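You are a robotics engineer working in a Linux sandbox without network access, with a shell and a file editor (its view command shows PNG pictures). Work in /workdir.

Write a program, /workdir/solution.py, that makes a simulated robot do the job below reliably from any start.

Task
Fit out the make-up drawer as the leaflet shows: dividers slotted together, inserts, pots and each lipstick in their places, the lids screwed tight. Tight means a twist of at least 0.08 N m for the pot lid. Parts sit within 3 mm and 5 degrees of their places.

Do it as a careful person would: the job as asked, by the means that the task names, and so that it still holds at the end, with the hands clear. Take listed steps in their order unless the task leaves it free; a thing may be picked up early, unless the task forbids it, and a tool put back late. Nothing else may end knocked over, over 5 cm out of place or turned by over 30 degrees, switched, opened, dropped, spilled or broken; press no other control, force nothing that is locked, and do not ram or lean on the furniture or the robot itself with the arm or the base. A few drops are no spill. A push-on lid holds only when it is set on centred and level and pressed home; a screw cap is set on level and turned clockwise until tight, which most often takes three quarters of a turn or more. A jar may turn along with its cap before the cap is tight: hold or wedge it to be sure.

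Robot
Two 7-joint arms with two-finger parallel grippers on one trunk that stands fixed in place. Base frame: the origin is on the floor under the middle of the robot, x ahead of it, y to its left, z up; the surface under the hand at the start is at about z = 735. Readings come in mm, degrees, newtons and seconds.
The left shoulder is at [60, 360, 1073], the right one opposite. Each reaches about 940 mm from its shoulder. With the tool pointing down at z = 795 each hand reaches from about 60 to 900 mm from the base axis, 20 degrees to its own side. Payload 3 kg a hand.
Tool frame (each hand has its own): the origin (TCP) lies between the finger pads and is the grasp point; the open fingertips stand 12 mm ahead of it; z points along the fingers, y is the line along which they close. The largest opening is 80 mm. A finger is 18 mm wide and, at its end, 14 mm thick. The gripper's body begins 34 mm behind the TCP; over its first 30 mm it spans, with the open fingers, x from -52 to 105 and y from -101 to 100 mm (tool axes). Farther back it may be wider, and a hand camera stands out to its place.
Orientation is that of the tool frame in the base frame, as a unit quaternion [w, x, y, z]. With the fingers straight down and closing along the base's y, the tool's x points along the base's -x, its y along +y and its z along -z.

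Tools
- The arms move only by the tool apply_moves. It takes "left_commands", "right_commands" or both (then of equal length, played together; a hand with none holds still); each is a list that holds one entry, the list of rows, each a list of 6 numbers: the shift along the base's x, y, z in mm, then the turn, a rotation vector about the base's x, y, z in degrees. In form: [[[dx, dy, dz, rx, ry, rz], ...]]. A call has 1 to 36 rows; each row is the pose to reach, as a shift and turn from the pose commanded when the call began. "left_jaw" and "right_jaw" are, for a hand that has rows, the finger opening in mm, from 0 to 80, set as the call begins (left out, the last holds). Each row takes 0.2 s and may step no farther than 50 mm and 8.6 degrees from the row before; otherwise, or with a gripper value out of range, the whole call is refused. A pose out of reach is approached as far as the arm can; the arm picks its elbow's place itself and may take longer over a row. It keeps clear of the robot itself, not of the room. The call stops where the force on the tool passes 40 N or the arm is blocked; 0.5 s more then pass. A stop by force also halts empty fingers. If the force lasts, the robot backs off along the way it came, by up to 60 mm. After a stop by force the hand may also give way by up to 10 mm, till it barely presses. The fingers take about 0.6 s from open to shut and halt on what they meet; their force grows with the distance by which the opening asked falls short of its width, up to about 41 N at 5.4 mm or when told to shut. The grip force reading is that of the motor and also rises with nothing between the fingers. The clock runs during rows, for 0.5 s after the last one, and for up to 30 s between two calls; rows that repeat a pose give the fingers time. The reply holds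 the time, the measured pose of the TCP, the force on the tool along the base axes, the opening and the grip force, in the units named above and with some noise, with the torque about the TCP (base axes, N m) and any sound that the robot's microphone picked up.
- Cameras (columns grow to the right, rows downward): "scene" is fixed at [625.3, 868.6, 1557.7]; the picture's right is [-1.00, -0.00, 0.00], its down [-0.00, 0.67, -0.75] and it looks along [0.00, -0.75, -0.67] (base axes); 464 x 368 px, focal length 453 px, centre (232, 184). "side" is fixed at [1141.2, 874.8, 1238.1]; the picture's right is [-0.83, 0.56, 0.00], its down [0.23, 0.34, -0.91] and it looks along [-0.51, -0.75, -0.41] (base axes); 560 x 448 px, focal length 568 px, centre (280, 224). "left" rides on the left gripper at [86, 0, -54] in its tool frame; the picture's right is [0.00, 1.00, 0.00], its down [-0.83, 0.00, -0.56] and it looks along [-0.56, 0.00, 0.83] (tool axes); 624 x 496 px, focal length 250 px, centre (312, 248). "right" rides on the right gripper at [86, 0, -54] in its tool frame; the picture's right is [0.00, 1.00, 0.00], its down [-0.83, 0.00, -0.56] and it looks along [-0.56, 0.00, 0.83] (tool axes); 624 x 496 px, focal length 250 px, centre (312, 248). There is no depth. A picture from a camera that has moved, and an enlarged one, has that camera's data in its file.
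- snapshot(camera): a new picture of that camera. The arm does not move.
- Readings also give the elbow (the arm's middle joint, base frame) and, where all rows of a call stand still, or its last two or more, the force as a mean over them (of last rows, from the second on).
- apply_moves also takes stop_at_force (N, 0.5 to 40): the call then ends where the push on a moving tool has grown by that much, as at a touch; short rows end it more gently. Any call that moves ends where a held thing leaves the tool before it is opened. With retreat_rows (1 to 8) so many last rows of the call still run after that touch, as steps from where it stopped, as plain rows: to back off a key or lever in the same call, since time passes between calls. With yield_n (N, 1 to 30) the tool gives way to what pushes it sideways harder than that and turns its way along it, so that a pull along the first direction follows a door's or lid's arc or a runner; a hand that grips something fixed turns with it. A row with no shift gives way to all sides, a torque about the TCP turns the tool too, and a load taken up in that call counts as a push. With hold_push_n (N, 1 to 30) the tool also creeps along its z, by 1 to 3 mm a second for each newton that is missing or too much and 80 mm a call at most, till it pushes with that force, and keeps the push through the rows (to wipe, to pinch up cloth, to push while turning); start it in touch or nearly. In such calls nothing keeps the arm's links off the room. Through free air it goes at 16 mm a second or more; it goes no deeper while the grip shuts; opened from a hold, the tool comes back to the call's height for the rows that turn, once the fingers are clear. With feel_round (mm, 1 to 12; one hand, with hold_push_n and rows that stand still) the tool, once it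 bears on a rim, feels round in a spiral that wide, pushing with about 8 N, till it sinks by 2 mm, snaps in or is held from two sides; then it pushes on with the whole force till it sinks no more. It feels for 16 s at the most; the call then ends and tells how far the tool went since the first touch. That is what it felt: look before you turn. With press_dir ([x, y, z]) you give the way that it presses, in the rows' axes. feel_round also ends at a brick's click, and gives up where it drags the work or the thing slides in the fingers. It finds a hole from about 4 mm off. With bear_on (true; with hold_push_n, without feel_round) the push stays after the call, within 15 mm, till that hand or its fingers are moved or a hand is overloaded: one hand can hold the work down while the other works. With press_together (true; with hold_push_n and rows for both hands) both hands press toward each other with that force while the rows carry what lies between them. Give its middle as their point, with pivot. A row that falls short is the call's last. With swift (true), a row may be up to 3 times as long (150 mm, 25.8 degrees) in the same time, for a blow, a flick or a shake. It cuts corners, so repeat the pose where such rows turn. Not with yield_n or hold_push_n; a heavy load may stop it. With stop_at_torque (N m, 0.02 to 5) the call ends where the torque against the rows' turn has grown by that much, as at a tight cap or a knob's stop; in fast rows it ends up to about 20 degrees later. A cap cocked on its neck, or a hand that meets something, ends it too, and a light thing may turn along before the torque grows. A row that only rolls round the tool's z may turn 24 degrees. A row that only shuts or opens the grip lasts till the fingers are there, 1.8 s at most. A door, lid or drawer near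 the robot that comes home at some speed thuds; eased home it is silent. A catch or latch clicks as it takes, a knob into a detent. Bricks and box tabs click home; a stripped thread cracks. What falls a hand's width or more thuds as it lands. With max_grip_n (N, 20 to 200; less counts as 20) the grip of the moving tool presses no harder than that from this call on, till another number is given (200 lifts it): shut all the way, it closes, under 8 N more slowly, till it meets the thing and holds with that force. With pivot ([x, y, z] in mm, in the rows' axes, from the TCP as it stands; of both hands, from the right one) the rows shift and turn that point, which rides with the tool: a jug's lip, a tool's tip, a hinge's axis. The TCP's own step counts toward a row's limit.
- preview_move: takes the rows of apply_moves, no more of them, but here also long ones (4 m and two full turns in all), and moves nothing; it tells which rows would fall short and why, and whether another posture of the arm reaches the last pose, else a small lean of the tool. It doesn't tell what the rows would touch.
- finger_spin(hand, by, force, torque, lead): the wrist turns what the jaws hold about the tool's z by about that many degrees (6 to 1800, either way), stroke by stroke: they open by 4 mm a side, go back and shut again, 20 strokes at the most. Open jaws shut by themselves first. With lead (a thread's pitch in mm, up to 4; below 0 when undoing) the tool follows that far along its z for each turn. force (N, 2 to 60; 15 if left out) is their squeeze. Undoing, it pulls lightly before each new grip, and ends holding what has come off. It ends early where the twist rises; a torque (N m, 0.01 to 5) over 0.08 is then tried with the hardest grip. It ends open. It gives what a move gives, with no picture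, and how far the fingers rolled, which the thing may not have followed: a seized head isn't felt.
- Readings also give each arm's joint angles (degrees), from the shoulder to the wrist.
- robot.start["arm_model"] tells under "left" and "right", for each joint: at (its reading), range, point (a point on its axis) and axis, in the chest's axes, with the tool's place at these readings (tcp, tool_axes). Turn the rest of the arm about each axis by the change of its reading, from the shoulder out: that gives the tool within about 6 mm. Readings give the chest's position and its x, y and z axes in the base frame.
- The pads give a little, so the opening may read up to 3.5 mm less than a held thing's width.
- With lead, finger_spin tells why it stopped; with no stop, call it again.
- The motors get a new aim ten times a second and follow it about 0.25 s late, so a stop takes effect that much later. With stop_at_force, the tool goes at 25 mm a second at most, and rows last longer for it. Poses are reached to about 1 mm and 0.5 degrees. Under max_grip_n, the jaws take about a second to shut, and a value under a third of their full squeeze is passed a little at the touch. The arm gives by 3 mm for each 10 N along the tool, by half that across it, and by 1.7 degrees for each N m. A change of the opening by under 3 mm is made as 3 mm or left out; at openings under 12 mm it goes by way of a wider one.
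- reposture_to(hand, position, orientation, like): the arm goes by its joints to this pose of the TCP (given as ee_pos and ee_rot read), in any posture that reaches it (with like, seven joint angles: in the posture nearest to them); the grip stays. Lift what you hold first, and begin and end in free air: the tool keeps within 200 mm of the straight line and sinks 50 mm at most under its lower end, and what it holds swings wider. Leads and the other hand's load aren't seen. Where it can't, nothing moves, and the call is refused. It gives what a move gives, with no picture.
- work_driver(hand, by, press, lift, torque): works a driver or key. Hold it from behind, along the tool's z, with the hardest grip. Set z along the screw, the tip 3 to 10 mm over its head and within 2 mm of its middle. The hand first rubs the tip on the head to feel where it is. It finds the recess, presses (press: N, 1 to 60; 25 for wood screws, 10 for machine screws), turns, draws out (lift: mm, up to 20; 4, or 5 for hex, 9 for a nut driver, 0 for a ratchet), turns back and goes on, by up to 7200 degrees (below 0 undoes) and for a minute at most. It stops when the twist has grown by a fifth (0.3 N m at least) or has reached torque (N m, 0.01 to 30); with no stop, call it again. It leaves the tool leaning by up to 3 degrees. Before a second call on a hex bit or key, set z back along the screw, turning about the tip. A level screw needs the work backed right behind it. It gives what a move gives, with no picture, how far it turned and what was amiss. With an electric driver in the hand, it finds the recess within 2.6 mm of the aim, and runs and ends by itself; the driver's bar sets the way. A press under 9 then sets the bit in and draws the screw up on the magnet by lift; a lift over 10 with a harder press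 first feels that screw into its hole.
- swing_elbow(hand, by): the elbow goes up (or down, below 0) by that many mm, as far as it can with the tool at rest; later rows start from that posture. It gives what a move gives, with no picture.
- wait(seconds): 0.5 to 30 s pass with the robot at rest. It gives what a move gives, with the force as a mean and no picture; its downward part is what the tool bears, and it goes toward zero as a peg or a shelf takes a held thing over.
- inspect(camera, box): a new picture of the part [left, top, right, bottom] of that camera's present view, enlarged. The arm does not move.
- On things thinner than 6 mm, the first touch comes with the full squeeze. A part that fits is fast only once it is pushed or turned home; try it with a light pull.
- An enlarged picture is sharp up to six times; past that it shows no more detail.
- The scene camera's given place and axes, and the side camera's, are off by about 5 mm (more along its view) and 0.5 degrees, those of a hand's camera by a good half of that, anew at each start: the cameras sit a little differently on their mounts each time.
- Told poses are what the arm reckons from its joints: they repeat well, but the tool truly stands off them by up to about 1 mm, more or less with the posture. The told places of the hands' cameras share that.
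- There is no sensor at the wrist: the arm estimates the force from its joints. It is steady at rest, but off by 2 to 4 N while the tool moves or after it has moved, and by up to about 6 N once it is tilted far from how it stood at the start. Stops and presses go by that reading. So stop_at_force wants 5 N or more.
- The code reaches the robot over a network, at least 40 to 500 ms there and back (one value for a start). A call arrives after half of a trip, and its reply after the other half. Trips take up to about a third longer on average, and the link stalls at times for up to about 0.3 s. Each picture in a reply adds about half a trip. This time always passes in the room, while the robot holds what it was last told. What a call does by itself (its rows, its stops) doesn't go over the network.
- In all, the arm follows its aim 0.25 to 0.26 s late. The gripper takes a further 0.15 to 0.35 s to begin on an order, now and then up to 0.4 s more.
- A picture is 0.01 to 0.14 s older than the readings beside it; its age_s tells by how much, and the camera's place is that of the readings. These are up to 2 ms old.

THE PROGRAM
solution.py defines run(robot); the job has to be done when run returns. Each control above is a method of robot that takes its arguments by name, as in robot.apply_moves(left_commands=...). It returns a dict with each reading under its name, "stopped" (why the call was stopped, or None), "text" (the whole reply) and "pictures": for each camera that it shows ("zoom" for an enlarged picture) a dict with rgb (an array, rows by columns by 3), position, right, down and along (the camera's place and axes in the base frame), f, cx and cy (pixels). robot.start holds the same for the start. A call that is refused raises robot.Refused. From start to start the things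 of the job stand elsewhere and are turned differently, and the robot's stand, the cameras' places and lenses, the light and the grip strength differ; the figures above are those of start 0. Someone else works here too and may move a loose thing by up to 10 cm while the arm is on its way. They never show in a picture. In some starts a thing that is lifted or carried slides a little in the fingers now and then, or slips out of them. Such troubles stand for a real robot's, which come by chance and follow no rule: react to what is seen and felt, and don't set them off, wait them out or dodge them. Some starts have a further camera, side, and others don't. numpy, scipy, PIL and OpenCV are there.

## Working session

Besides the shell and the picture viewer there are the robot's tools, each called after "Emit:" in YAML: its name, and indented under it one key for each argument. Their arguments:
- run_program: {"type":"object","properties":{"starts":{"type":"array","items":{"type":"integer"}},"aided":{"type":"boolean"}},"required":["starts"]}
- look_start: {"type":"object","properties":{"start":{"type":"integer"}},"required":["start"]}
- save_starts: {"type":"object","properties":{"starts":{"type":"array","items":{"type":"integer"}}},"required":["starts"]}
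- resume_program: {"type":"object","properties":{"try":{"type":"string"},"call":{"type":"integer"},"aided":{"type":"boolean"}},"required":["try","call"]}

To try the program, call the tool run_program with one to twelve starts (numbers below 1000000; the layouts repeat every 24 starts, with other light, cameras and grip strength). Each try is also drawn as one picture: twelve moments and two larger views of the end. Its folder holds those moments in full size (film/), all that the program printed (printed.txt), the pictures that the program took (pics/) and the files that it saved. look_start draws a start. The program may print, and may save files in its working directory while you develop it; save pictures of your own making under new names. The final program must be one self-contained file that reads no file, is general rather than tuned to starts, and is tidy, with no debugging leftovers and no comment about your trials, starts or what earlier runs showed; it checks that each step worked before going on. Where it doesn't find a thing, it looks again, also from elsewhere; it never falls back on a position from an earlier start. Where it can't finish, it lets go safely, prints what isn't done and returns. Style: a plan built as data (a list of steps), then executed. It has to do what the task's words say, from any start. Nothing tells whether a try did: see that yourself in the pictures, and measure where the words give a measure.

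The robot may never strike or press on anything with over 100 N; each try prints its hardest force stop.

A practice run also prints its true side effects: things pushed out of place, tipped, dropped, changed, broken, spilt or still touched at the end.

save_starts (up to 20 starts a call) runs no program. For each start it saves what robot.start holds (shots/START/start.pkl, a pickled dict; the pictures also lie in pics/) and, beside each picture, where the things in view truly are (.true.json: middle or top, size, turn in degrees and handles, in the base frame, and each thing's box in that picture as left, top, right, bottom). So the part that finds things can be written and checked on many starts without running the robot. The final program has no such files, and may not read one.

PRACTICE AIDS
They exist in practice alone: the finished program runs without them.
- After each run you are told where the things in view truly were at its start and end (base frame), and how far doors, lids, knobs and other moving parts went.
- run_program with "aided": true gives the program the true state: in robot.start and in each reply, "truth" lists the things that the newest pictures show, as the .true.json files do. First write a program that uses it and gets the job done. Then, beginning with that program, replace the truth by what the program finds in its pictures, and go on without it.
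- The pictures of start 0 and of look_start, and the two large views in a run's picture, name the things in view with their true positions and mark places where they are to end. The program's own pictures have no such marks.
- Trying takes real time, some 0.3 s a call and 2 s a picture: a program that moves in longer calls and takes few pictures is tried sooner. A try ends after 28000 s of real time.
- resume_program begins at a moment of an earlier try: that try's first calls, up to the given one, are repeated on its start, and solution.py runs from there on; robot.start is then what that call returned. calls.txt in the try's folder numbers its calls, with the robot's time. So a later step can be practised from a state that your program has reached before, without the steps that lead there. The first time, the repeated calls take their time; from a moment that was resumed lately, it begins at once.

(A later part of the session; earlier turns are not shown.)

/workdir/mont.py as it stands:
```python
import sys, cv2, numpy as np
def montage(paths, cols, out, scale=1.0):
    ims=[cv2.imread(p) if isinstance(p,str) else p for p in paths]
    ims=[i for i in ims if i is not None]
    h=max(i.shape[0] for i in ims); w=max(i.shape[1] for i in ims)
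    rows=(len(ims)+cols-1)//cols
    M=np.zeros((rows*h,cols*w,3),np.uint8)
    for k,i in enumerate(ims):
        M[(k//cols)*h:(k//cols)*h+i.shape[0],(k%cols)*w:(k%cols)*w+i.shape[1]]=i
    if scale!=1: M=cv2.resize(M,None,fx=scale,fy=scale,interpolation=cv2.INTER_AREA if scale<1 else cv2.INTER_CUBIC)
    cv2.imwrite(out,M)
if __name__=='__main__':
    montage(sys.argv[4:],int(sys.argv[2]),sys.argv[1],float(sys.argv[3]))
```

Emit:
run_program:
  starts: [26,27,32,25]

```text
start 26: the program ran to its end; ended at 124 s after 84 calls; force stops 0; side effects: none; picture: runs/030_start26/film.png
truly, at the start (base frame, mm): make-up drawer middle [559.0, -492.0, 769.0], turned -176.0 degrees; long divider middle [901.0, -555.0, 759.0], turned -100.0 degrees; long divider middle [867.0, -549.0, 759.0], turned -100.0 degrees; short divider middle [832.0, -543.0, 759.0], turned -100.0 degrees; short divider middle [798.0, -536.0, 759.0], turned -100.0 degrees; short divider middle [763.0, -530.0, 759.0], turned -100.0 degrees; lipstick stand middle [324.0, -757.0, 755.0], turned 103.0 degrees; ring pad middle [329.0, -494.0, 755.0], turned 82.0 degrees; pin caddy middle [345.0, -379.0, 754.0], turned -167.0 degrees; red lipstick middle [486.0, -302.0, 760.0], turned -73.0 degrees; orange lipstick middle [564.0, -292.0, 760.0], turned 84.0 degrees; black lipstick middle [344.0, -616.0, 760.0], turned 115.0 degrees; blue lipstick middle [204.0, -254.0, 760.0], turned -83.0 degrees; square pot middle [255.0, -318.0, 753.0], turned 122.0 degrees; square pot middle [264.0, -411.0, 753.0], turned 174.0 degrees; square pot middle [236.0, -486.0, 753.0], turned 179.0 degrees
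truly, at the end (base frame, mm): make-up drawer middle [559.0, -492.0, 769.0], turned -176.0 degrees; long divider middle [901.0, -555.0, 759.0], turned -100.0 degrees; long divider middle [867.0, -549.0, 759.0], turned -100.0 degrees; short divider middle [832.0, -543.0, 759.0], turned -100.0 degrees; short divider middle [798.0, -536.0, 759.0], turned -100.0 degrees; short divider middle [763.0, -530.0, 759.0], turned -100.0 degrees; lipstick stand middle [324.0, -757.0, 755.0], turned 103.0 degrees; ring pad middle [329.0, -494.0, 755.0], turned 82.0 degrees; pin caddy middle [345.0, -379.0, 754.0], turned -167.0 degrees; red lipstick middle [486.0, -302.0, 760.0], turned -73.0 degrees; orange lipstick middle [564.0, -292.0, 760.0], turned 84.0 degrees; black lipstick middle [344.0, -616.0, 760.0], turned 115.0 degrees; blue lipstick middle [204.0, -254.0, 760.0], turned -83.0 degrees; square pot middle [255.0, -318.0, 753.0], turned 122.0 degrees; square pot middle [264.0, -411.0, 753.0], turned 174.0 degrees; square pot middle [236.0, -486.0, 753.0], turned 179.0 degrees
back long divider: the rack is out of reach
back long divider: the rack is out of reach
back long divider: the rack is out of reach
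back long divider: the rack is out of reach
back long divider: the rack is out of reach
back long divider: the rack is out of reach
fails ['back long divider'] calls 84 pics 23 time 106

start 27: the program ran to its end; ended at 1863 s after 1149 calls; force stops 1, the hardest at 40 N; side effects: none; picture: runs/030_start27/film.png
truly, at the start (base frame, mm): make-up drawer middle [671.0, 132.0, 769.0], turned -135.0 degrees; long divider middle [852.0, 446.0, 759.0], turned -27.0 degrees; long divider middle [836.0, 415.0, 759.0], turned -27.0 degrees; short divider middle [820.0, 384.0, 759.0], turned -27.0 degrees; short divider middle [804.0, 353.0, 759.0], turned -27.0 degrees; short divider middle [789.0, 322.0, 759.0], turned -27.0 degrees; lipstick stand middle [659.0, -288.0, 755.0], turned -39.0 degrees; ring pad middle [476.0, -107.0, 755.0], turned -63.0 degrees; pin caddy middle [390.0, 99.0, 754.0], turned -126.0 degrees; red lipstick middle [528.0, 224.0, 760.0], turned -14.0 degrees; orange lipstick middle [641.0, -128.0, 760.0], turned -98.0 degrees; black lipstick middle [593.0, -81.0, 760.0], turned -99.0 degrees; blue lipstick middle [407.0, 187.0, 760.0], turned -126.0 degrees; square pot middle [324.0, 47.0, 753.0], turned -53.0 degrees; square pot middle [491.0, 10.0, 753.0], turned -125.0 degrees; square pot middle [371.0, -40.0, 753.0], turned -139.0 degrees
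truly, at the end (base frame, mm): make-up drawer middle [665.0, 135.0, 769.0], turned -144.0 degrees; long divider middle [659.0, 144.0, 755.0], turned -144.0 degrees; long divider middle [696.0, 93.0, 755.0], turned -144.0 degrees; short divider middle [626.0, 81.0, 755.0], turned -54.0 degrees; short divider middle [729.0, 156.0, 755.0], turned -54.0 degrees; short divider middle [677.0, 118.0, 755.0], turned -53.0 degrees; lipstick stand middle [741.0, 85.0, 761.0], turned -144.0 degrees; ring pad middle [652.0, 99.0, 761.0], turned 37.0 degrees; pin caddy middle [664.0, 188.0, 760.0], turned -144.0 degrees; red lipstick middle [744.0, 104.0, 772.0], turned -54.0 degrees; orange lipstick middle [722.0, 89.0, 772.0], turned -54.0 degrees; black lipstick middle [760.0, 82.0, 778.0], turned -51.0 degrees; blue lipstick middle [738.0, 67.0, 778.0], turned -144.0 degrees; square pot middle [792.0, 123.0, 759.0], turned -53.0 degrees; square pot middle [717.0, 227.0, 759.0], turned -144.0 degrees; square pot middle [637.0, 8.0, 759.0], turned -144.0 degrees
back left lid: the lid is not on its pot
back left lid: the lid is not on its pot
back left lid: the lid is not on its pot
back left lid: the lid is not on its pot
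back left lid: the lid is not on its pot
back left lid: the pot does not stay in the middle of its cell
back left lid: the pot does not stay in the middle of its cell
back left lid: the pot does not stay in the middle of its cell
back left lid: the pot does not stay in the middle of its cell
front left lid: not where it was: lid
front left lid: the fingers met something on the way down to the lid
front left lid: the fingers met something on the way down to the lid
front left lid: the fingers met something on the way down to the lid
front left lid: the fingers met something on the way down to the lid
front left lid: the fingers met something on the way down to the lid
front right lid: the fingers met something on the way down to the lid
front right lid: the fingers met something on the way down to the lid
front right lid: the fingers met something on the way down to the lid
front right lid: the fingers met something on the way down to the lid
front right lid: the fingers met something on the way down to the lid
front right lid: the fingers met something on the way down to the lid
fails ['front left lid', 'front left lid', 'front left lid', 'front right lid', 'front right lid', 'front right lid'] calls 1149 pics 381 time 1166

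start 32: the program ran to its end; ended at 247 s after 187 calls; force stops 0; side effects: none; picture: runs/030_start32/film.png
truly, at the start (base frame, mm): make-up drawer middle [671.0, 61.0, 769.0], turned -135.0 degrees; long divider middle [944.0, 258.0, 759.0], turned -57.0 degrees; long divider middle [914.0, 239.0, 759.0], turned -57.0 degrees; short divider middle [885.0, 220.0, 759.0], turned -57.0 degrees; short divider middle [855.0, 200.0, 759.0], turned -57.0 degrees; short divider middle [826.0, 181.0, 759.0], turned -57.0 degrees; lipstick stand middle [663.0, -223.0, 755.0], turned 69.0 degrees; ring pad middle [397.0, -117.0, 755.0], turned -58.0 degrees; pin caddy middle [529.0, -111.0, 754.0], turned -171.0 degrees; red lipstick middle [330.0, 38.0, 760.0], turned -164.0 degrees; orange lipstick middle [436.0, -3.0, 760.0], turned -135.0 degrees; black lipstick middle [493.0, -19.0, 760.0], turned 68.0 degrees; blue lipstick middle [405.0, 66.0, 760.0], turned -18.0 degrees; square pot middle [307.0, -38.0, 753.0], turned -166.0 degrees; square pot middle [522.0, -229.0, 753.0], turned 37.0 degrees; square pot middle [441.0, -193.0, 753.0], turned -124.0 degrees
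truly, at the end (base frame, mm): make-up drawer middle [670.0, 60.0, 769.0], turned -135.0 degrees; long divider middle [666.0, 69.0, 778.0], turned -134.0 degrees; long divider middle [707.0, 21.0, 755.0], turned 45.0 degrees; short divider middle [885.0, 219.0, 759.0], turned -57.0 degrees; short divider middle [855.0, 200.0, 759.0], turned -57.0 degrees; short divider middle [826.0, 181.0, 759.0], turned -57.0 degrees; lipstick stand middle [663.0, -223.0, 755.0], turned 69.0 degrees; ring pad middle [397.0, -117.0, 755.0], turned -58.0 degrees; pin caddy middle [529.0, -111.0, 754.0], turned -171.0 degrees; red lipstick middle [330.0, 38.0, 760.0], turned -164.0 degrees; orange lipstick middle [436.0, -3.0, 760.0], turned -135.0 degrees; black lipstick middle [493.0, -19.0, 760.0], turned 68.0 degrees; blue lipstick middle [405.0, 66.0, 760.0], turned -18.0 degrees; square pot middle [307.0, -38.0, 753.0], turned -166.0 degrees; square pot middle [522.0, -229.0, 753.0], turned 37.0 degrees; square pot middle [441.0, -193.0, 753.0], turned -124.0 degrees
front long divider: the long divider did not go in
front long divider: no long divider is to be found
front long divider: no long divider is to be found
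front long divider: no long divider is to be found
front long divider: no long divider is to be found
front long divider: no long divider is to be found
fails ['front long divider'] calls 187 pics 76 time 190

start 25: the program ran to its end; ended at 498 s after 336 calls; force stops 0; side effects: none; picture: runs/030_start25/film.png
truly, at the start (base frame, mm): make-up drawer middle [691.0, 53.0, 769.0], turned -134.0 degrees; long divider middle [896.0, 331.0, 759.0], turned -53.0 degrees; long divider middle [868.0, 310.0, 759.0], turned -53.0 degrees; short divider middle [840.0, 290.0, 759.0], turned -53.0 degrees; short divider middle [812.0, 269.0, 759.0], turned -53.0 degrees; short divider middle [784.0, 248.0, 759.0], turned -53.0 degrees; lipstick stand middle [615.0, -161.0, 755.0], turned -153.0 degrees; ring pad middle [520.0, -136.0, 755.0], turned -145.0 degrees; pin caddy middle [453.0, -40.0, 754.0], turned -137.0 degrees; red lipstick middle [510.0, 127.0, 760.0], turned -113.0 degrees; orange lipstick middle [332.0, -90.0, 760.0], turned 151.0 degrees; black lipstick middle [378.0, 72.0, 760.0], turned 82.0 degrees; blue lipstick middle [663.0, -301.0, 760.0], turned 72.0 degrees; square pot middle [365.0, -24.0, 753.0], turned 50.0 degrees; square pot middle [379.0, -132.0, 753.0], turned -134.0 degrees; square pot middle [450.0, -185.0, 753.0], turned -133.0 degrees
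truly, at the end (base frame, mm): make-up drawer middle [694.0, 51.0, 769.0], turned -134.0 degrees; long divider middle [686.0, 58.0, 755.0], turned -134.0 degrees; long divider middle [732.0, 14.0, 755.0], turned 46.0 degrees; short divider middle [711.0, 34.0, 792.0], turned -44.0 degrees; short divider middle [709.0, 36.0, 755.0], turned -44.0 degrees; short divider middle [753.0, 82.0, 755.0], turned -44.0 degrees; lipstick stand middle [615.0, -161.0, 755.0], turned -153.0 degrees; ring pad middle [520.0, -136.0, 755.0], turned -145.0 degrees; pin caddy middle [453.0, -40.0, 754.0], turned -137.0 degrees; red lipstick middle [510.0, 127.0, 760.0], turned -113.0 degrees; orange lipstick middle [332.0, -90.0, 760.0], turned 151.0 degrees; black lipstick middle [378.0, 72.0, 760.0], turned 82.0 degrees; blue lipstick middle [663.0, -301.0, 760.0], turned 72.0 degrees; square pot middle [365.0, -24.0, 753.0], turned 50.0 degrees; square pot middle [379.0, -132.0, 753.0], turned -134.0 degrees; square pot middle [450.0, -185.0, 753.0], turned -133.0 degrees
middle short divider: the short divider did not go in
middle short divider: the short divider did not go in
middle short divider: no short divider is to be found
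middle short divider: no short divider is to be found
middle short divider: no short divider is to be found
middle short divider: no short divider is to be found
fails ['middle short divider'] calls 336 pics 151 time 358
```

```bash
cd /workdir && cut -c1-220 runs/030_start26/log.txt | head -30; echo ------; cut -c1-200 runs/030_start32/log.txt | grep -v watch | head -90
```

```text
[2/0] == mark s0
[2/0] #### STEP 0 survey begin 1
[78/22] == mark s1
[78/22] #### STEP 1 back long divider fit_in 84
[78/22] shift rack 10.68 [  0. -30.   0.   0.   0.  24.]
[78/22] TROUBLE back long divider the rack is out of reach
[78/22] shift rack 10.68 [  0. -30.   0.   0.   0.  24.]
[78/22] TROUBLE back long divider the rack is out of reach
[78/22] shift rack 10.68 [  0. -30.   0.   0.   0.  24.]
[78/22] TROUBLE back long divider the rack is out of reach
[78/22] shift rack 10.68 [  0. -30.   0.   0.   0.  24.]
[78/22] TROUBLE back long divider the rack is out of reach
[78/22] shift rack 10.68 [  0. -30.   0.   0.   0.  24.]
[78/22] TROUBLE back long divider the rack is out of reach
[78/22] shift rack 10.68 [  0. -30.   0.   0.   0.  24.]
[78/22] TROUBLE back long divider the rack is out of reach
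[78/22] FAILED back long divider
[78/22] == mark end
------
[2/0] == mark s0
[2/0] #### STEP 0 survey begin 1
[74/22] == mark s1
[74/22] #### STEP 1 back long divider fit_in 86
[76/22] way long divider left cost 8.48 at [-96.46   0.  ] pitch 7 stretch 707 622 18 13 0.
[79/24] host rack [ 0.91 -0.05  0.09 -0.22  0.16 -0.02] 0.86 774
[79/24] relook long divider [-1.03  0.    0.   -0.   -0.    0.02] 0.93 188
[81/25] host rack [ 0.2   0.25  0.08 -0.2   0.09  0.02] 0.85 628
[81/25] relook long divider [ 1.15 -0.02 -0.    0.    0.   -0.05] 0.82 188
[83/25] grip long divider 3.5 [ 0.12 -0.46  0.7  -0.16  0.5   0.15]
[88/27] load  [-1.01 -0.23 -0.04  0.   -0.03  0.23] 0.98 [-0.03 -0.18 -0.57 -0.   -0.26  0.22] 0.96 142 3.5
[88/27] host drawer [ 0.6   2.24 -0.35  0.01  0.03 -0.11] 0.87 993
[91/29] load  [-1.03 -0.29 -0.04  0.   -0.07  0.13] 1. [-0.01 -0.24 -0.6   0.   -0.31  0.11] 1. 142 3.5
[91/29] host drawer [ 0.02 -0.35 -0.35 -0.03  0.01  0.06] 0.94 815
[91/29] miss 1.45 -0.33
[94/31] load  [-0.98 -0.24 -0.03  0.   -0.06  0.24] 1. [ 0.03 -0.19 -0.59 -0.   -0.3   0.22] 1. 142 3.5
[94/31] host drawer [ 0.15  0.27 -0.25 -0.03 -0.   -0.02] 0.93 805
[94/31] miss 0.21 0.41
[96/32] load  [-1.02 -0.2  -0.03  0.   -0.01  0.26] 1. [-0.   -0.15 -0.6  -0.   -0.25  0.24] 0.99 71 3.5
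[97/32] down False 0.15 [-0.1  -0.76  0.15 -0.5   0.24  0.11] [-0.8  0.4  5.8]
[101/34] host drawer [-0.53  0.18 -0.29 -0.15  0.11  0.07] 0.84 1140
[101/34] check long divider [-0.66 -0.3   0.43  0.01  0.04 -0.08] 1. 316
[101/34] == mark s2
[101/34] #### STEP 2 front long divider fit_in 119
[102/34] way long divider left cost 14.07 at [-99.43   0.  ] pitch 28 stretch 706 679 18 13 10.
[106/36] host rack [ 0.01 -0.57 -0.34 -0.22  0.12 -0.02] 0.85 871
[106/36] relook long divider [ 0.02  0.13 -0.   -0.    0.    0.01] 0.84 188
[108/37] host rack [-0.04  0.16 -0.37 -0.06  0.17 -0.01] 0.78 758
[108/37] relook long divider [-0.11  0.1   0.   -0.    0.   -0.  ] 0.82 188
[110/37] grip long divider 3.2 [ 1.24  0.38 -0.38 -0.16 -0.02  0.09]
[115/39] load  [-0.01 -0.23 -0.01 -0.    0.02  0.12] 0.9 [-0.02 -0.23 -0.01 -0.    0.04  0.12] 0.92 63 3.2
[115/39] host drawer [-0.38 -0.18 -0.13 -0.24 -0.02 -0.16] 0.91 1289
[118/41] load  [-0.03 -0.21 -0.04 -0.    0.01  0.11] 0.95 [-0.02 -0.21 -0.04 -0.    0.03  0.11] 0.95 63 3.2
[118/41] host drawer [ 0.03 -0.02  0.01 -0.12 -0.02 -0.01] 0.84 1204
[118/41] miss 0.34 -0.3
[120/42] load  [-0.46 -0.23  0.1  -0.    0.02  0.12] 0.97 [-0.05 -0.06 -0.38  0.    0.9   0.41] 0.95 34 3.2
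[121/42] down True 35.42 [-1.35  0.38 45.42 -0.11  0.23  0.12] [1.1 1.9 1.1]
[121/42] RETRY
[124/44] load  [ 0.99 -0.25 -0.04 -0.    0.07 -0.04] 0.88 [-0.06 -0.18 -0.16  0.    0.77  0.18] 0.9 58 3.2
[124/44] host drawer [-0.01  0.21  0.1  -0.17 -0.04  0.01] 0.84 1208
[124/44] miss 2.11 2.28
[127/46] load  [ 0.96 -0.3  -0.01  0.    0.02 -0.06] 0.89 [-0.07 -0.18 -0.22  0.    0.84  0.2 ] 0.93 56 3.2
[127/46] host drawer [-0.   -0.25 -0.08 -0.15 -0.03 -0.03] 0.82 1211
[127/46] miss 0.9 1.12
[130/48] load  [ 0.97 -0.26 -0.01 -0.    0.   -0.09] 0.95 [-0.07 -0.15 -0.25  0.    0.91  0.22] 0.93 56 3.2
[130/48] host drawer [-0.27  0.13  0.04 -0.16 -0.03 -0.  ] 0.82 1202
[130/48] miss 0.56 0.02
[132/49] load  [ 1.15 -0.4   0.31  0.    0.07 -0.21] 0.92 [-0.   -0.4   0.61 -0.    0.22 -0.19] 0.93 25 3.2
[133/49] down True 34.66 [-0.67  0.63 44.66  0.47  0.43 -0.04] [1.9 1.  0.5]
[133/49] RETRY
[136/51] load SLID [-0.8  -0.55  0.41 -0.    0.12 -0.37] 0.6 [-0.04 -0.62  0.63  0.    0.82 -0.18] 1. 45 3.2
[136/51] host drawer [ 0.51 -0.07  0.21 -0.21 -0.16 -0.07] 0.77 1207
[136/51] miss 1.93 1.75
[139/53] load  [ 0.    0.09  0.01  0.    0.02 -0.22] 1. [ 0.02  0.09  0.03  0.   -0.01 -0.22] 1. 44 3.2
[139/53] host drawer [-0.26  0.09  0.01 -0.15 -0.06  0.12] 0.89 1192
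[139/53] miss 1.13 0.29
[142/55] load  [ 0.46  0.01 -0.08  0.    0.01 -0.37] 1. [-0.13  0.28 -0.65  0.01  1.37  0.18] 0.98 43 3.2
[142/55] host drawer [ 0.73  0.04  0.14 -0.14 -0.04  0.03] 0.85 1184
[142/55] miss 0.84 0.29
[145/57] load  [ 0.97  0.06 -0.06  0.    0.02 -0.45] 1. [-1.16  0.14 -4.26  0.    9.15 -0.01] 1. 43 3.2
[145/57] host drawer [ 0.37 -0.11 -0.17 -0.15 -0.04 -0.  ] 0.9 1182
[145/57] miss 0.62 0.7
[148/59] load  [ 0.47  0.07 -0.04  0.    0.02 -0.44] 1. [-1.15 -0.96 -4.28 -0.    9.12 -0.01] 0.91 43 3.2
[148/59] host drawer [ 0.76  0.39  0.05 -0.12 -0.03  0.04] 0.83 1173
[148/59] miss 0.72 -0.47
[151/61] load  [ 0.48  0.04 -0.02  0.    0.03 -0.38] 0.98 [-1.15 -0.76 -4.26 -0.01  9.14 -0.04] 1. 44 3.2
[151/61] host drawer [ 0.14 -0.04 -0.06 -0.13 -0.02  0.02] 0.83 1176
[151/61] miss 1.15 -0.13
[154/62] load  [-0.46  0.07  0.11  0.    0.04 -0.21] 1. [ 0.02  0.06  0.12  0.   -0.03 -0.23] 1. 22 3.2
[155/62] down True 35.27 [-1.67  0.1  45.27  0.2   0.26  0.03] [0.5 0.9 0. ]
[155/62] RETRY
[158/64] load  [ 1.03  0.01  0.09  0.    0.05 -0.39] 1. [ 0.    0.05  0.04  0.01  0.54 -0.25] 1. 42 3.2
[158/64] host drawer [ 0.19 -0.08 -0.01 -0.18 -0.03  0.  ] 0.81 1185
[158/64] miss 1.06 2.89
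[161/66] load  [ 1.01 -0.03  0.03 -0.    0.04 -0.41] 1. [-0.09  0.25  0.72  0.    2.76  0.26] 0.87 43 3.2
[161/66] host drawer [ 0.23  0.14 -0.13 -0.14 -0.05  0.07] 0.85 1180
[161/66] miss 1.58 -0.11
[164/68] load  [ 1.03  0.    0.07  0.    0.05 -0.4 ] 0.98 [-0.    0.05 -0.02  0.01  0.58 -0.25] 0.98 43 3.2
[164/68] host drawer [-0.36 -0.09  0.12 -0.13 -0.03 -0.06] 0.8 1173
[164/68] miss 1.36 -0.31
[167/70] load  [ 1.03 -0.01  0.07 -0.    0.05 -0.44] 1. [-1.1  -1.01 -4.01  0.    8.95  0.  ] 0.91 42 3.2
[167/70] host drawer [ 0.21  0.06 -0.02 -0.15 -0.04  0.02] 0.85 1177
[167/70] miss 1.17 -0.53
[170/72] load  [ 1.04  0.01  0.09  0.    0.05 -0.42] 1. [-0.13  0.22 -0.33  0.    1.36  0.06] 1. 42 3.2
[170/72] host drawer [-0.46 -0.07  0.06 -0.11 -0.02 -0.02] 0.78 1183
[170/72] miss 1.23 0.79
[173/74] load  [ 1.02  0.04  0.07  0.    0.05 -0.39] 0.98 [-1.11 -0.04 -4.03  0.    8.95  0.01] 1. 42 3.2
[173/74] host drawer [ 0.32 -0.09 -0.02 -0.15 -0.03  0.02] 0.86 1173
[173/74] miss 1.59 -0.14
[176/75] load SLID [-0.93  0.22  0.14 -0.01  0.06 -0.29] 0.37 [-0.07  0.03  0.03  0.    1.71 -0.18] 1. 22 3.2
```

View /workdir/runs/030_start32/film.png

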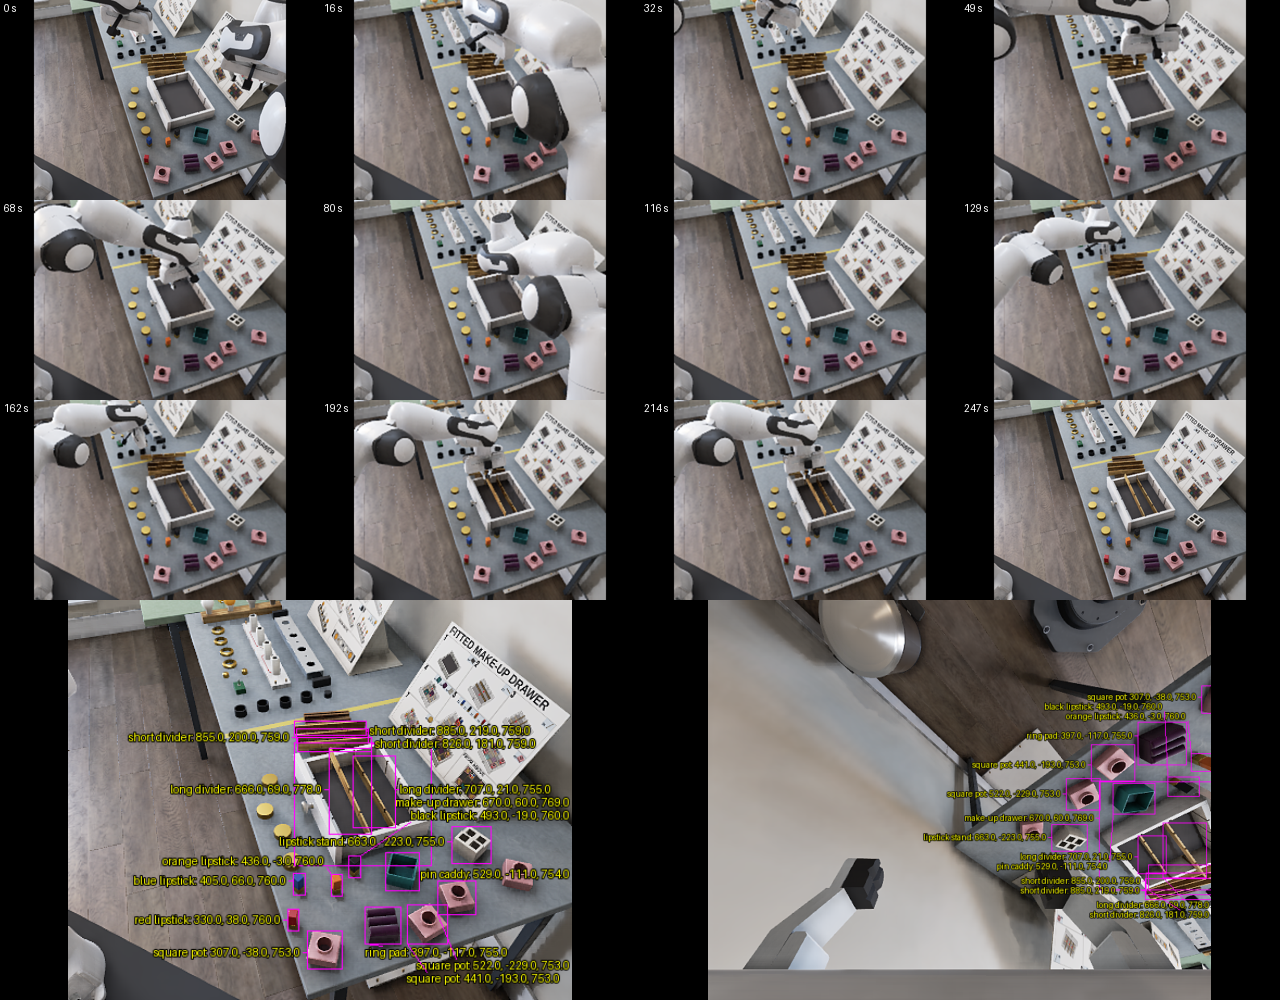

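```bash
cd /workdir && cat show.py dev.py | head -70; python3 show.py 030_start32 0.8 all 35 36 39 40 27 28
```

```text
"""show.py run scale names i j k ... : pictures i with the state known at that picture"""
from dev import *; S=load()
from mont import montage
run,scale,names=sys.argv[1],float(sys.argv[2]),sys.argv[3]
d,view,scene=load_rec(S,run)
ims=[]
for a in sys.argv[4:]:
    i=int(a); v=view(i); im=draw(S,scene(i),v,None if names=='all' else names.split(',')); cv2.putText(im,a,(5,20),0,.7,(0,255,255),2); ims.append(im)
montage(ims,2 if len(ims)<5 else 3,'/workdir/tmp/a.png',scale)
import glob,sys,pickle,os
def load(upto='z'):
    src=''.join(open(f).read() for f in sorted(glob.glob('/workdir/src/*.py')) if os.path.basename(f)[0]<=upto)
    open('/workdir/tmp/_sol.py','w').write(src)
    sys.path.insert(0,'/workdir/tmp'); import _sol; return _sol
import numpy as np, cv2
np.set_printoptions(precision=2,suppress=True,linewidth=200)
def overlay(S,view,items,others=()):
    im=np.ascontiguousarray(view.rgb[...,::-1]).copy()
    for shape,pose in items:
        pr=S.Probe(view,shape,pose,1.0,others)
        if not pr.count: continue
        m,ok=pr.peaks(1.0)
        for uv,mm,o,sc in zip(pr.uv,m,ok,pr.scale):
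            cv2.circle(im,tuple((uv*16).round().astype(int)),12,(0,255,0) if o and abs(mm/sc)<np.hypot(.45,.5/sc) else (0,0,255),-1,cv2.LINE_AA,4)
    return im
def load_views(S,path):
    out=[]
    for d in pickle.load(open(path,'rb')):
        T=d['told']; v=S.View(dict(rgb=d['rgb'],position=T[:3,3],right=T[:3,0],down=T[:3,1],along=T[:3,2],f=d['f'],cx=d['centre'][0]+.5,cy=d['centre'][1]+.5)); v.blockers=[(S.hand_shape(d['width']),d['tool'])]
        v.side=d['side']; out.append(v)
    return out
def calib(S,V,s,quiet=True):
    D=S.spot_drawer(S.View(pickle.load(open(f'/workdir/shots/{s%24}/start.pkl','rb'))['pictures']['scene'])).pose
    D=S.levelled(D,735)
    for side in ('left','right'):
        W=[v for v in V if v.side==side]
        if not W: continue
        f,m=S.calibrate(W,D)
        if not quiet: print(s,side,len(W),f.pose[:3,3],round(S.yaw_of(f.pose),2),round(f.score,2),S.untwist(m))
        D=f.pose; w=S.white_of(W,D)
        for v in W: v.white=w
    return D
def mkview(S,d):
    T=d['told']; v=S.View(dict(rgb=d['rgb'],position=T[:3,3],right=T[:3,0],down=T[:3,1],along=T[:3,2],f=d['f'],cx=d['centre'][0]+.5,cy=d['centre'][1]+.5),None,d['white'])
    v.pose=d['pose']; v.blockers=[(S.hand_shape(d['width']),d['tool'])]; v.tool=d['tool']; return v
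def load_survey(S,path):
    d=pickle.load(open(path,'rb')); return [mkview(S,x) for x in d['views']],d['drawer'],d['leaflet']
def load_rec(S,run):
    ns=S.__dict__
    if 'restore' not in ns:
        cwd=os.getcwd(); os.chdir('/workdir/tmp'); exec(open('/workdir/x_dev.py').read(),ns); os.chdir(cwd)
        ns['log']=lambda *a: print(*[np.round(x,2) if isinstance(x,(np.ndarray,float)) else x for x in a])
    d=pickle.load(open(f'/workdir/runs/{run}/rec.pkl','rb'))
    def view(i):
        r=dict(d['rec'][i]); r['rgb']=cv2.imdecode(r['jpg'],1); v=mkview(S,r); v.side=r['side']; return v
    def scene(i):
        st=d['rec'][i]['state'] if isinstance(i,int) else d['marks'][i][1]
        return S.restore(getattr(S,'Job',S.Handler),None,st)
    return d,view,scene
def draw(S,sc,v,names=None):
    im=np.ascontiguousarray(v.rgb[...,::-1]).copy()
    for t in sc.things:
        if names and not any(n in t.kind.name for n in names): continue
        pr=S.Probe(v,t.shape,t.pose,1.0,sc.bodies(t))
        if not pr.count: continue
        m,ok=pr.peaks(1.0)
        for uv,mm,o,s_ in zip(pr.uv,m,ok,pr.scale):
            cv2.circle(im,tuple((uv*16).round().astype(int)),14,(0,255,0) if o and abs(mm/s_)<np.hypot(.45,.5/s_) else (0,0,255),-1,cv2.LINE_AA,4)
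    return im
```

View /workdir/tmp/a.png

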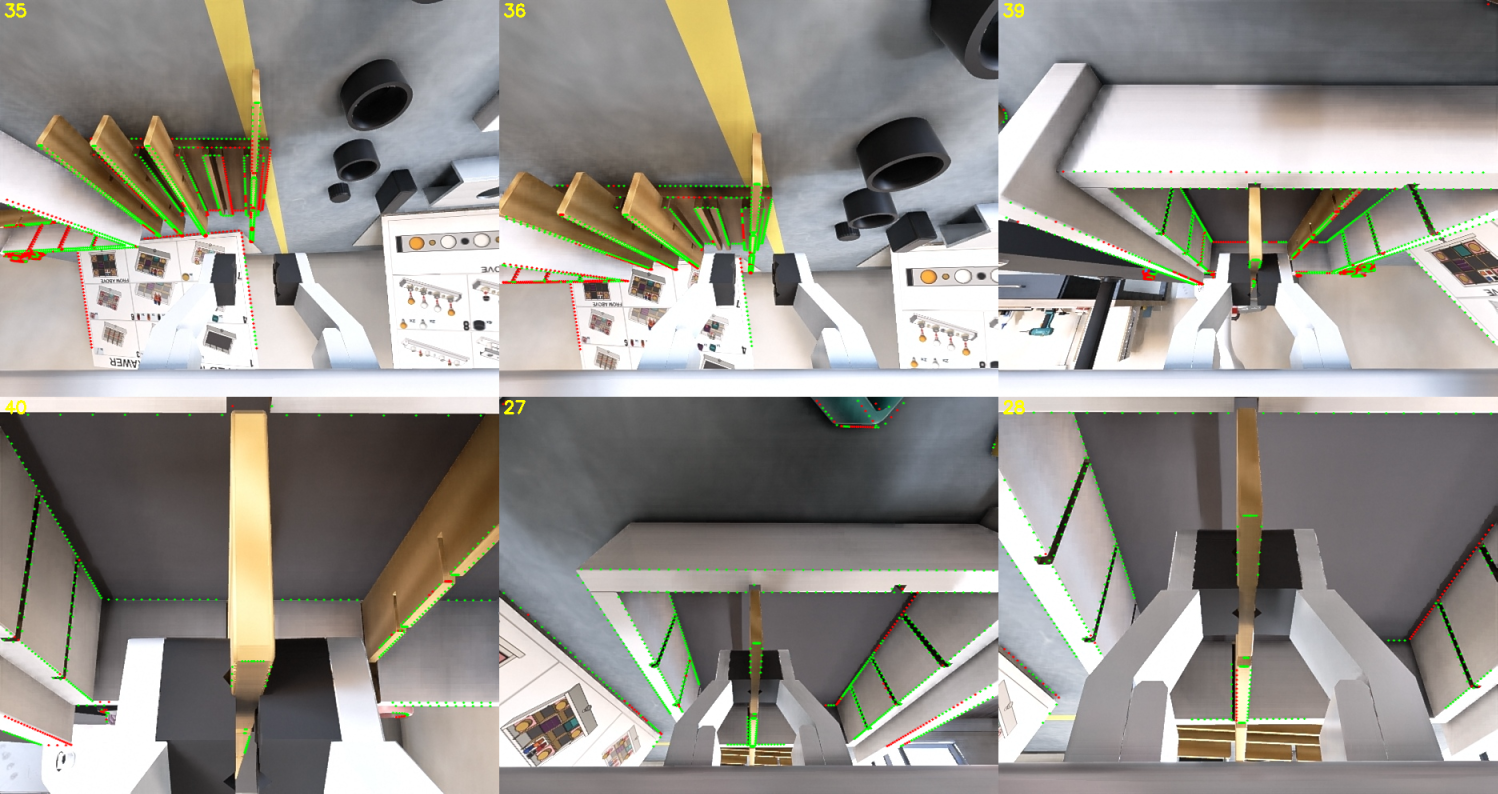

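```bash
cd /workdir && cut -c1-170 runs/030_start25/log.txt | grep -E 'TROUBLE|stopped|SLID|RETRY|way|down|check|rub|TIGHT|sought|LET GO|FAILED|STEP' | head -70
```

```text
[2/0] #### STEP 0 survey begin 1
[73/22] #### STEP 1 back long divider fit_in 89
[75/22] way long divider left cost 5.45 at [-96.   0.] pitch 0 stretch 670 652 18 13 0.
[91/29] load SLID [-0.12  0.47 -0.   -0.   -0.03  0.12] 0.81 [-0.02  0.45 -1.01 -0.   -1.82  0.21] 0.99 102 3.5
[100/34] down False -0.19 [-0.46 -0.42 -0.19 -0.02 -0.25 -0.1 ] [-0.4  2.6  4. ]
[104/36] check long divider [-0.33 -0.28  0.24 -0.    0.1  -0.08] 0.87 292
[104/36] #### STEP 2 front long divider fit_in 129
[105/36] way long divider left cost 5.79 at [-96.   0.] pitch 0 stretch 700 647 18 13 6.
[126/46] down True 36.78 [ 0.3   1.68 42.78 -0.15  0.42  0.26] [ 1.  -0.8 -1.6]
[126/46] RETRY
[137/53] load SLID [ 1.15  0.57 -0.09 -0.    0.13  0.04] 0.8 [-0.06  0.61  0.59  0.    1.07  0.03] 0.91 53 3.5
[138/53] down False -0.65 [-0.51  0.57  5.35  0.16  1.51 -0.3 ] [ 2.  -1.2 -0.8]
[142/55] check long divider [-1.24 -0.37  0.27  0.    0.05  0.02] 0.79 324
[142/55] #### STEP 3 left short divider fit_in 168
[143/55] way short divider left cost 2.31 at [-58.   0.] pitch 0 stretch 614 612 13. 13 0.
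[177/73] load SLID [-1.36  0.39 -0.12  0.   -0.04 -0.14] 0.78 [ 0.12  0.38 -0.1   0.   -3.62  0.01] 0.97 37 3.5
[177/73] RETRY
[199/86] down True -0.04 [ 0.61 -0.25 -0.04  0.08 -0.26 -0.31] [ 3.6 -1.5 -0.9]
[203/88] check short divider [-0.   -0.17  0.35 -0.    0.   -0.2 ] 0.76 156
[203/88] #### STEP 4 middle short divider fit_in 221
[204/88] way short divider left cost 2.36 at [-58.   0.] pitch 0 stretch 638 587 13. 13 0.
[223/96] down True 12.57 [ 0.16  0.24 12.57  0.01 -0.08 -0.29] [0.2 0.  0. ]
[223/96] RETRY
[226/98] load SLID [-0.42  0.5  -0.11 -0.   -0.04 -0.15] 0.71 [-0.16  0.22 -3.44 -0.    1.28 -0.22] 0.99 86 3.5
[245/109] down True 4.96 [ 1.44 -0.34  4.96 -0.17 -0.18  0.1 ] [ 1.6  0.8 -1.8]
[245/109] RETRY
[248/111] load SLID [ 0.    0.16  0.06 -0.   -0.01 -0.24] 0.73 [ 0.11  0.07 -1.   -0.01 -8.37  0.07] 1. 74 3.5
[254/114] down True 6.08 [-0.28 -0.29  6.08  0.13 -0.03  0.07] [0.  0.6 0.5]
[254/114] RETRY
[262/119] load SLID [-0.86 -0.13  0.04 -0.    0.01 -0.  ] 0.86 [ 0.04 -0.08  0.27 -0.   -2.3   0.03] 0.94 35 3.5
[263/119] down True 7.1 [ 1.56  0.24  7.09  0.17 -2.3   0.04] [ 0.9  2.5 -0.9]
[263/119] RETRY
[264/119] TROUBLE middle short divider the short divider did not go in
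[267/119] LET GO short divider [709.86  36.41  12.93]
[268/119] sought short divider None [-23.19 313.26 -12.93]
[269/119] way short divider left cost 2.64 at [-58.   0.] pitch 0 stretch 666 589 13. 13 0.
[288/127] down True 27.58 [-0.66  0.78 27.58 -0.14  0.38 -0.03] [ 0.  -1.5 -0.2]
[288/127] RETRY
[300/134] down True 30.93 [-1.3   0.46 30.93 -0.13 -0.2  -0.18] [ 2.2  0.7 -1.3]
[300/134] RETRY
[303/136] load SLID [-1.01  0.43 -0.14  0.   -0.06 -0.29] 0.72 [ 0.02  0.2  -2.96 -0.   -0.45 -0.2 ] 0.88 82 3.5
[315/143] down True 28.15 [-0.22  0.35 28.15  0.1  -0.14 -0.24] [ 0.5 -0.3  0.7]
[315/143] RETRY
[327/150] down True 28.36 [ 0.19 -0.03 28.36  0.09 -0.12 -0.27] [ 1.7  0.  -2. ]
[327/150] RETRY
[328/150] TROUBLE middle short divider the short divider did not go in
[331/150] LET GO short divider [708.98  36.79  34.24]
[332/150] sought short divider None [-22.31 312.88 -34.24]
[332/150] TROUBLE middle short divider no short divider is to be found
[332/150] TROUBLE middle short divider no short divider is to be found
[332/150] TROUBLE middle short divider no short divider is to be found
[332/150] TROUBLE middle short divider no short divider is to be found
[332/150] FAILED middle short divider
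```

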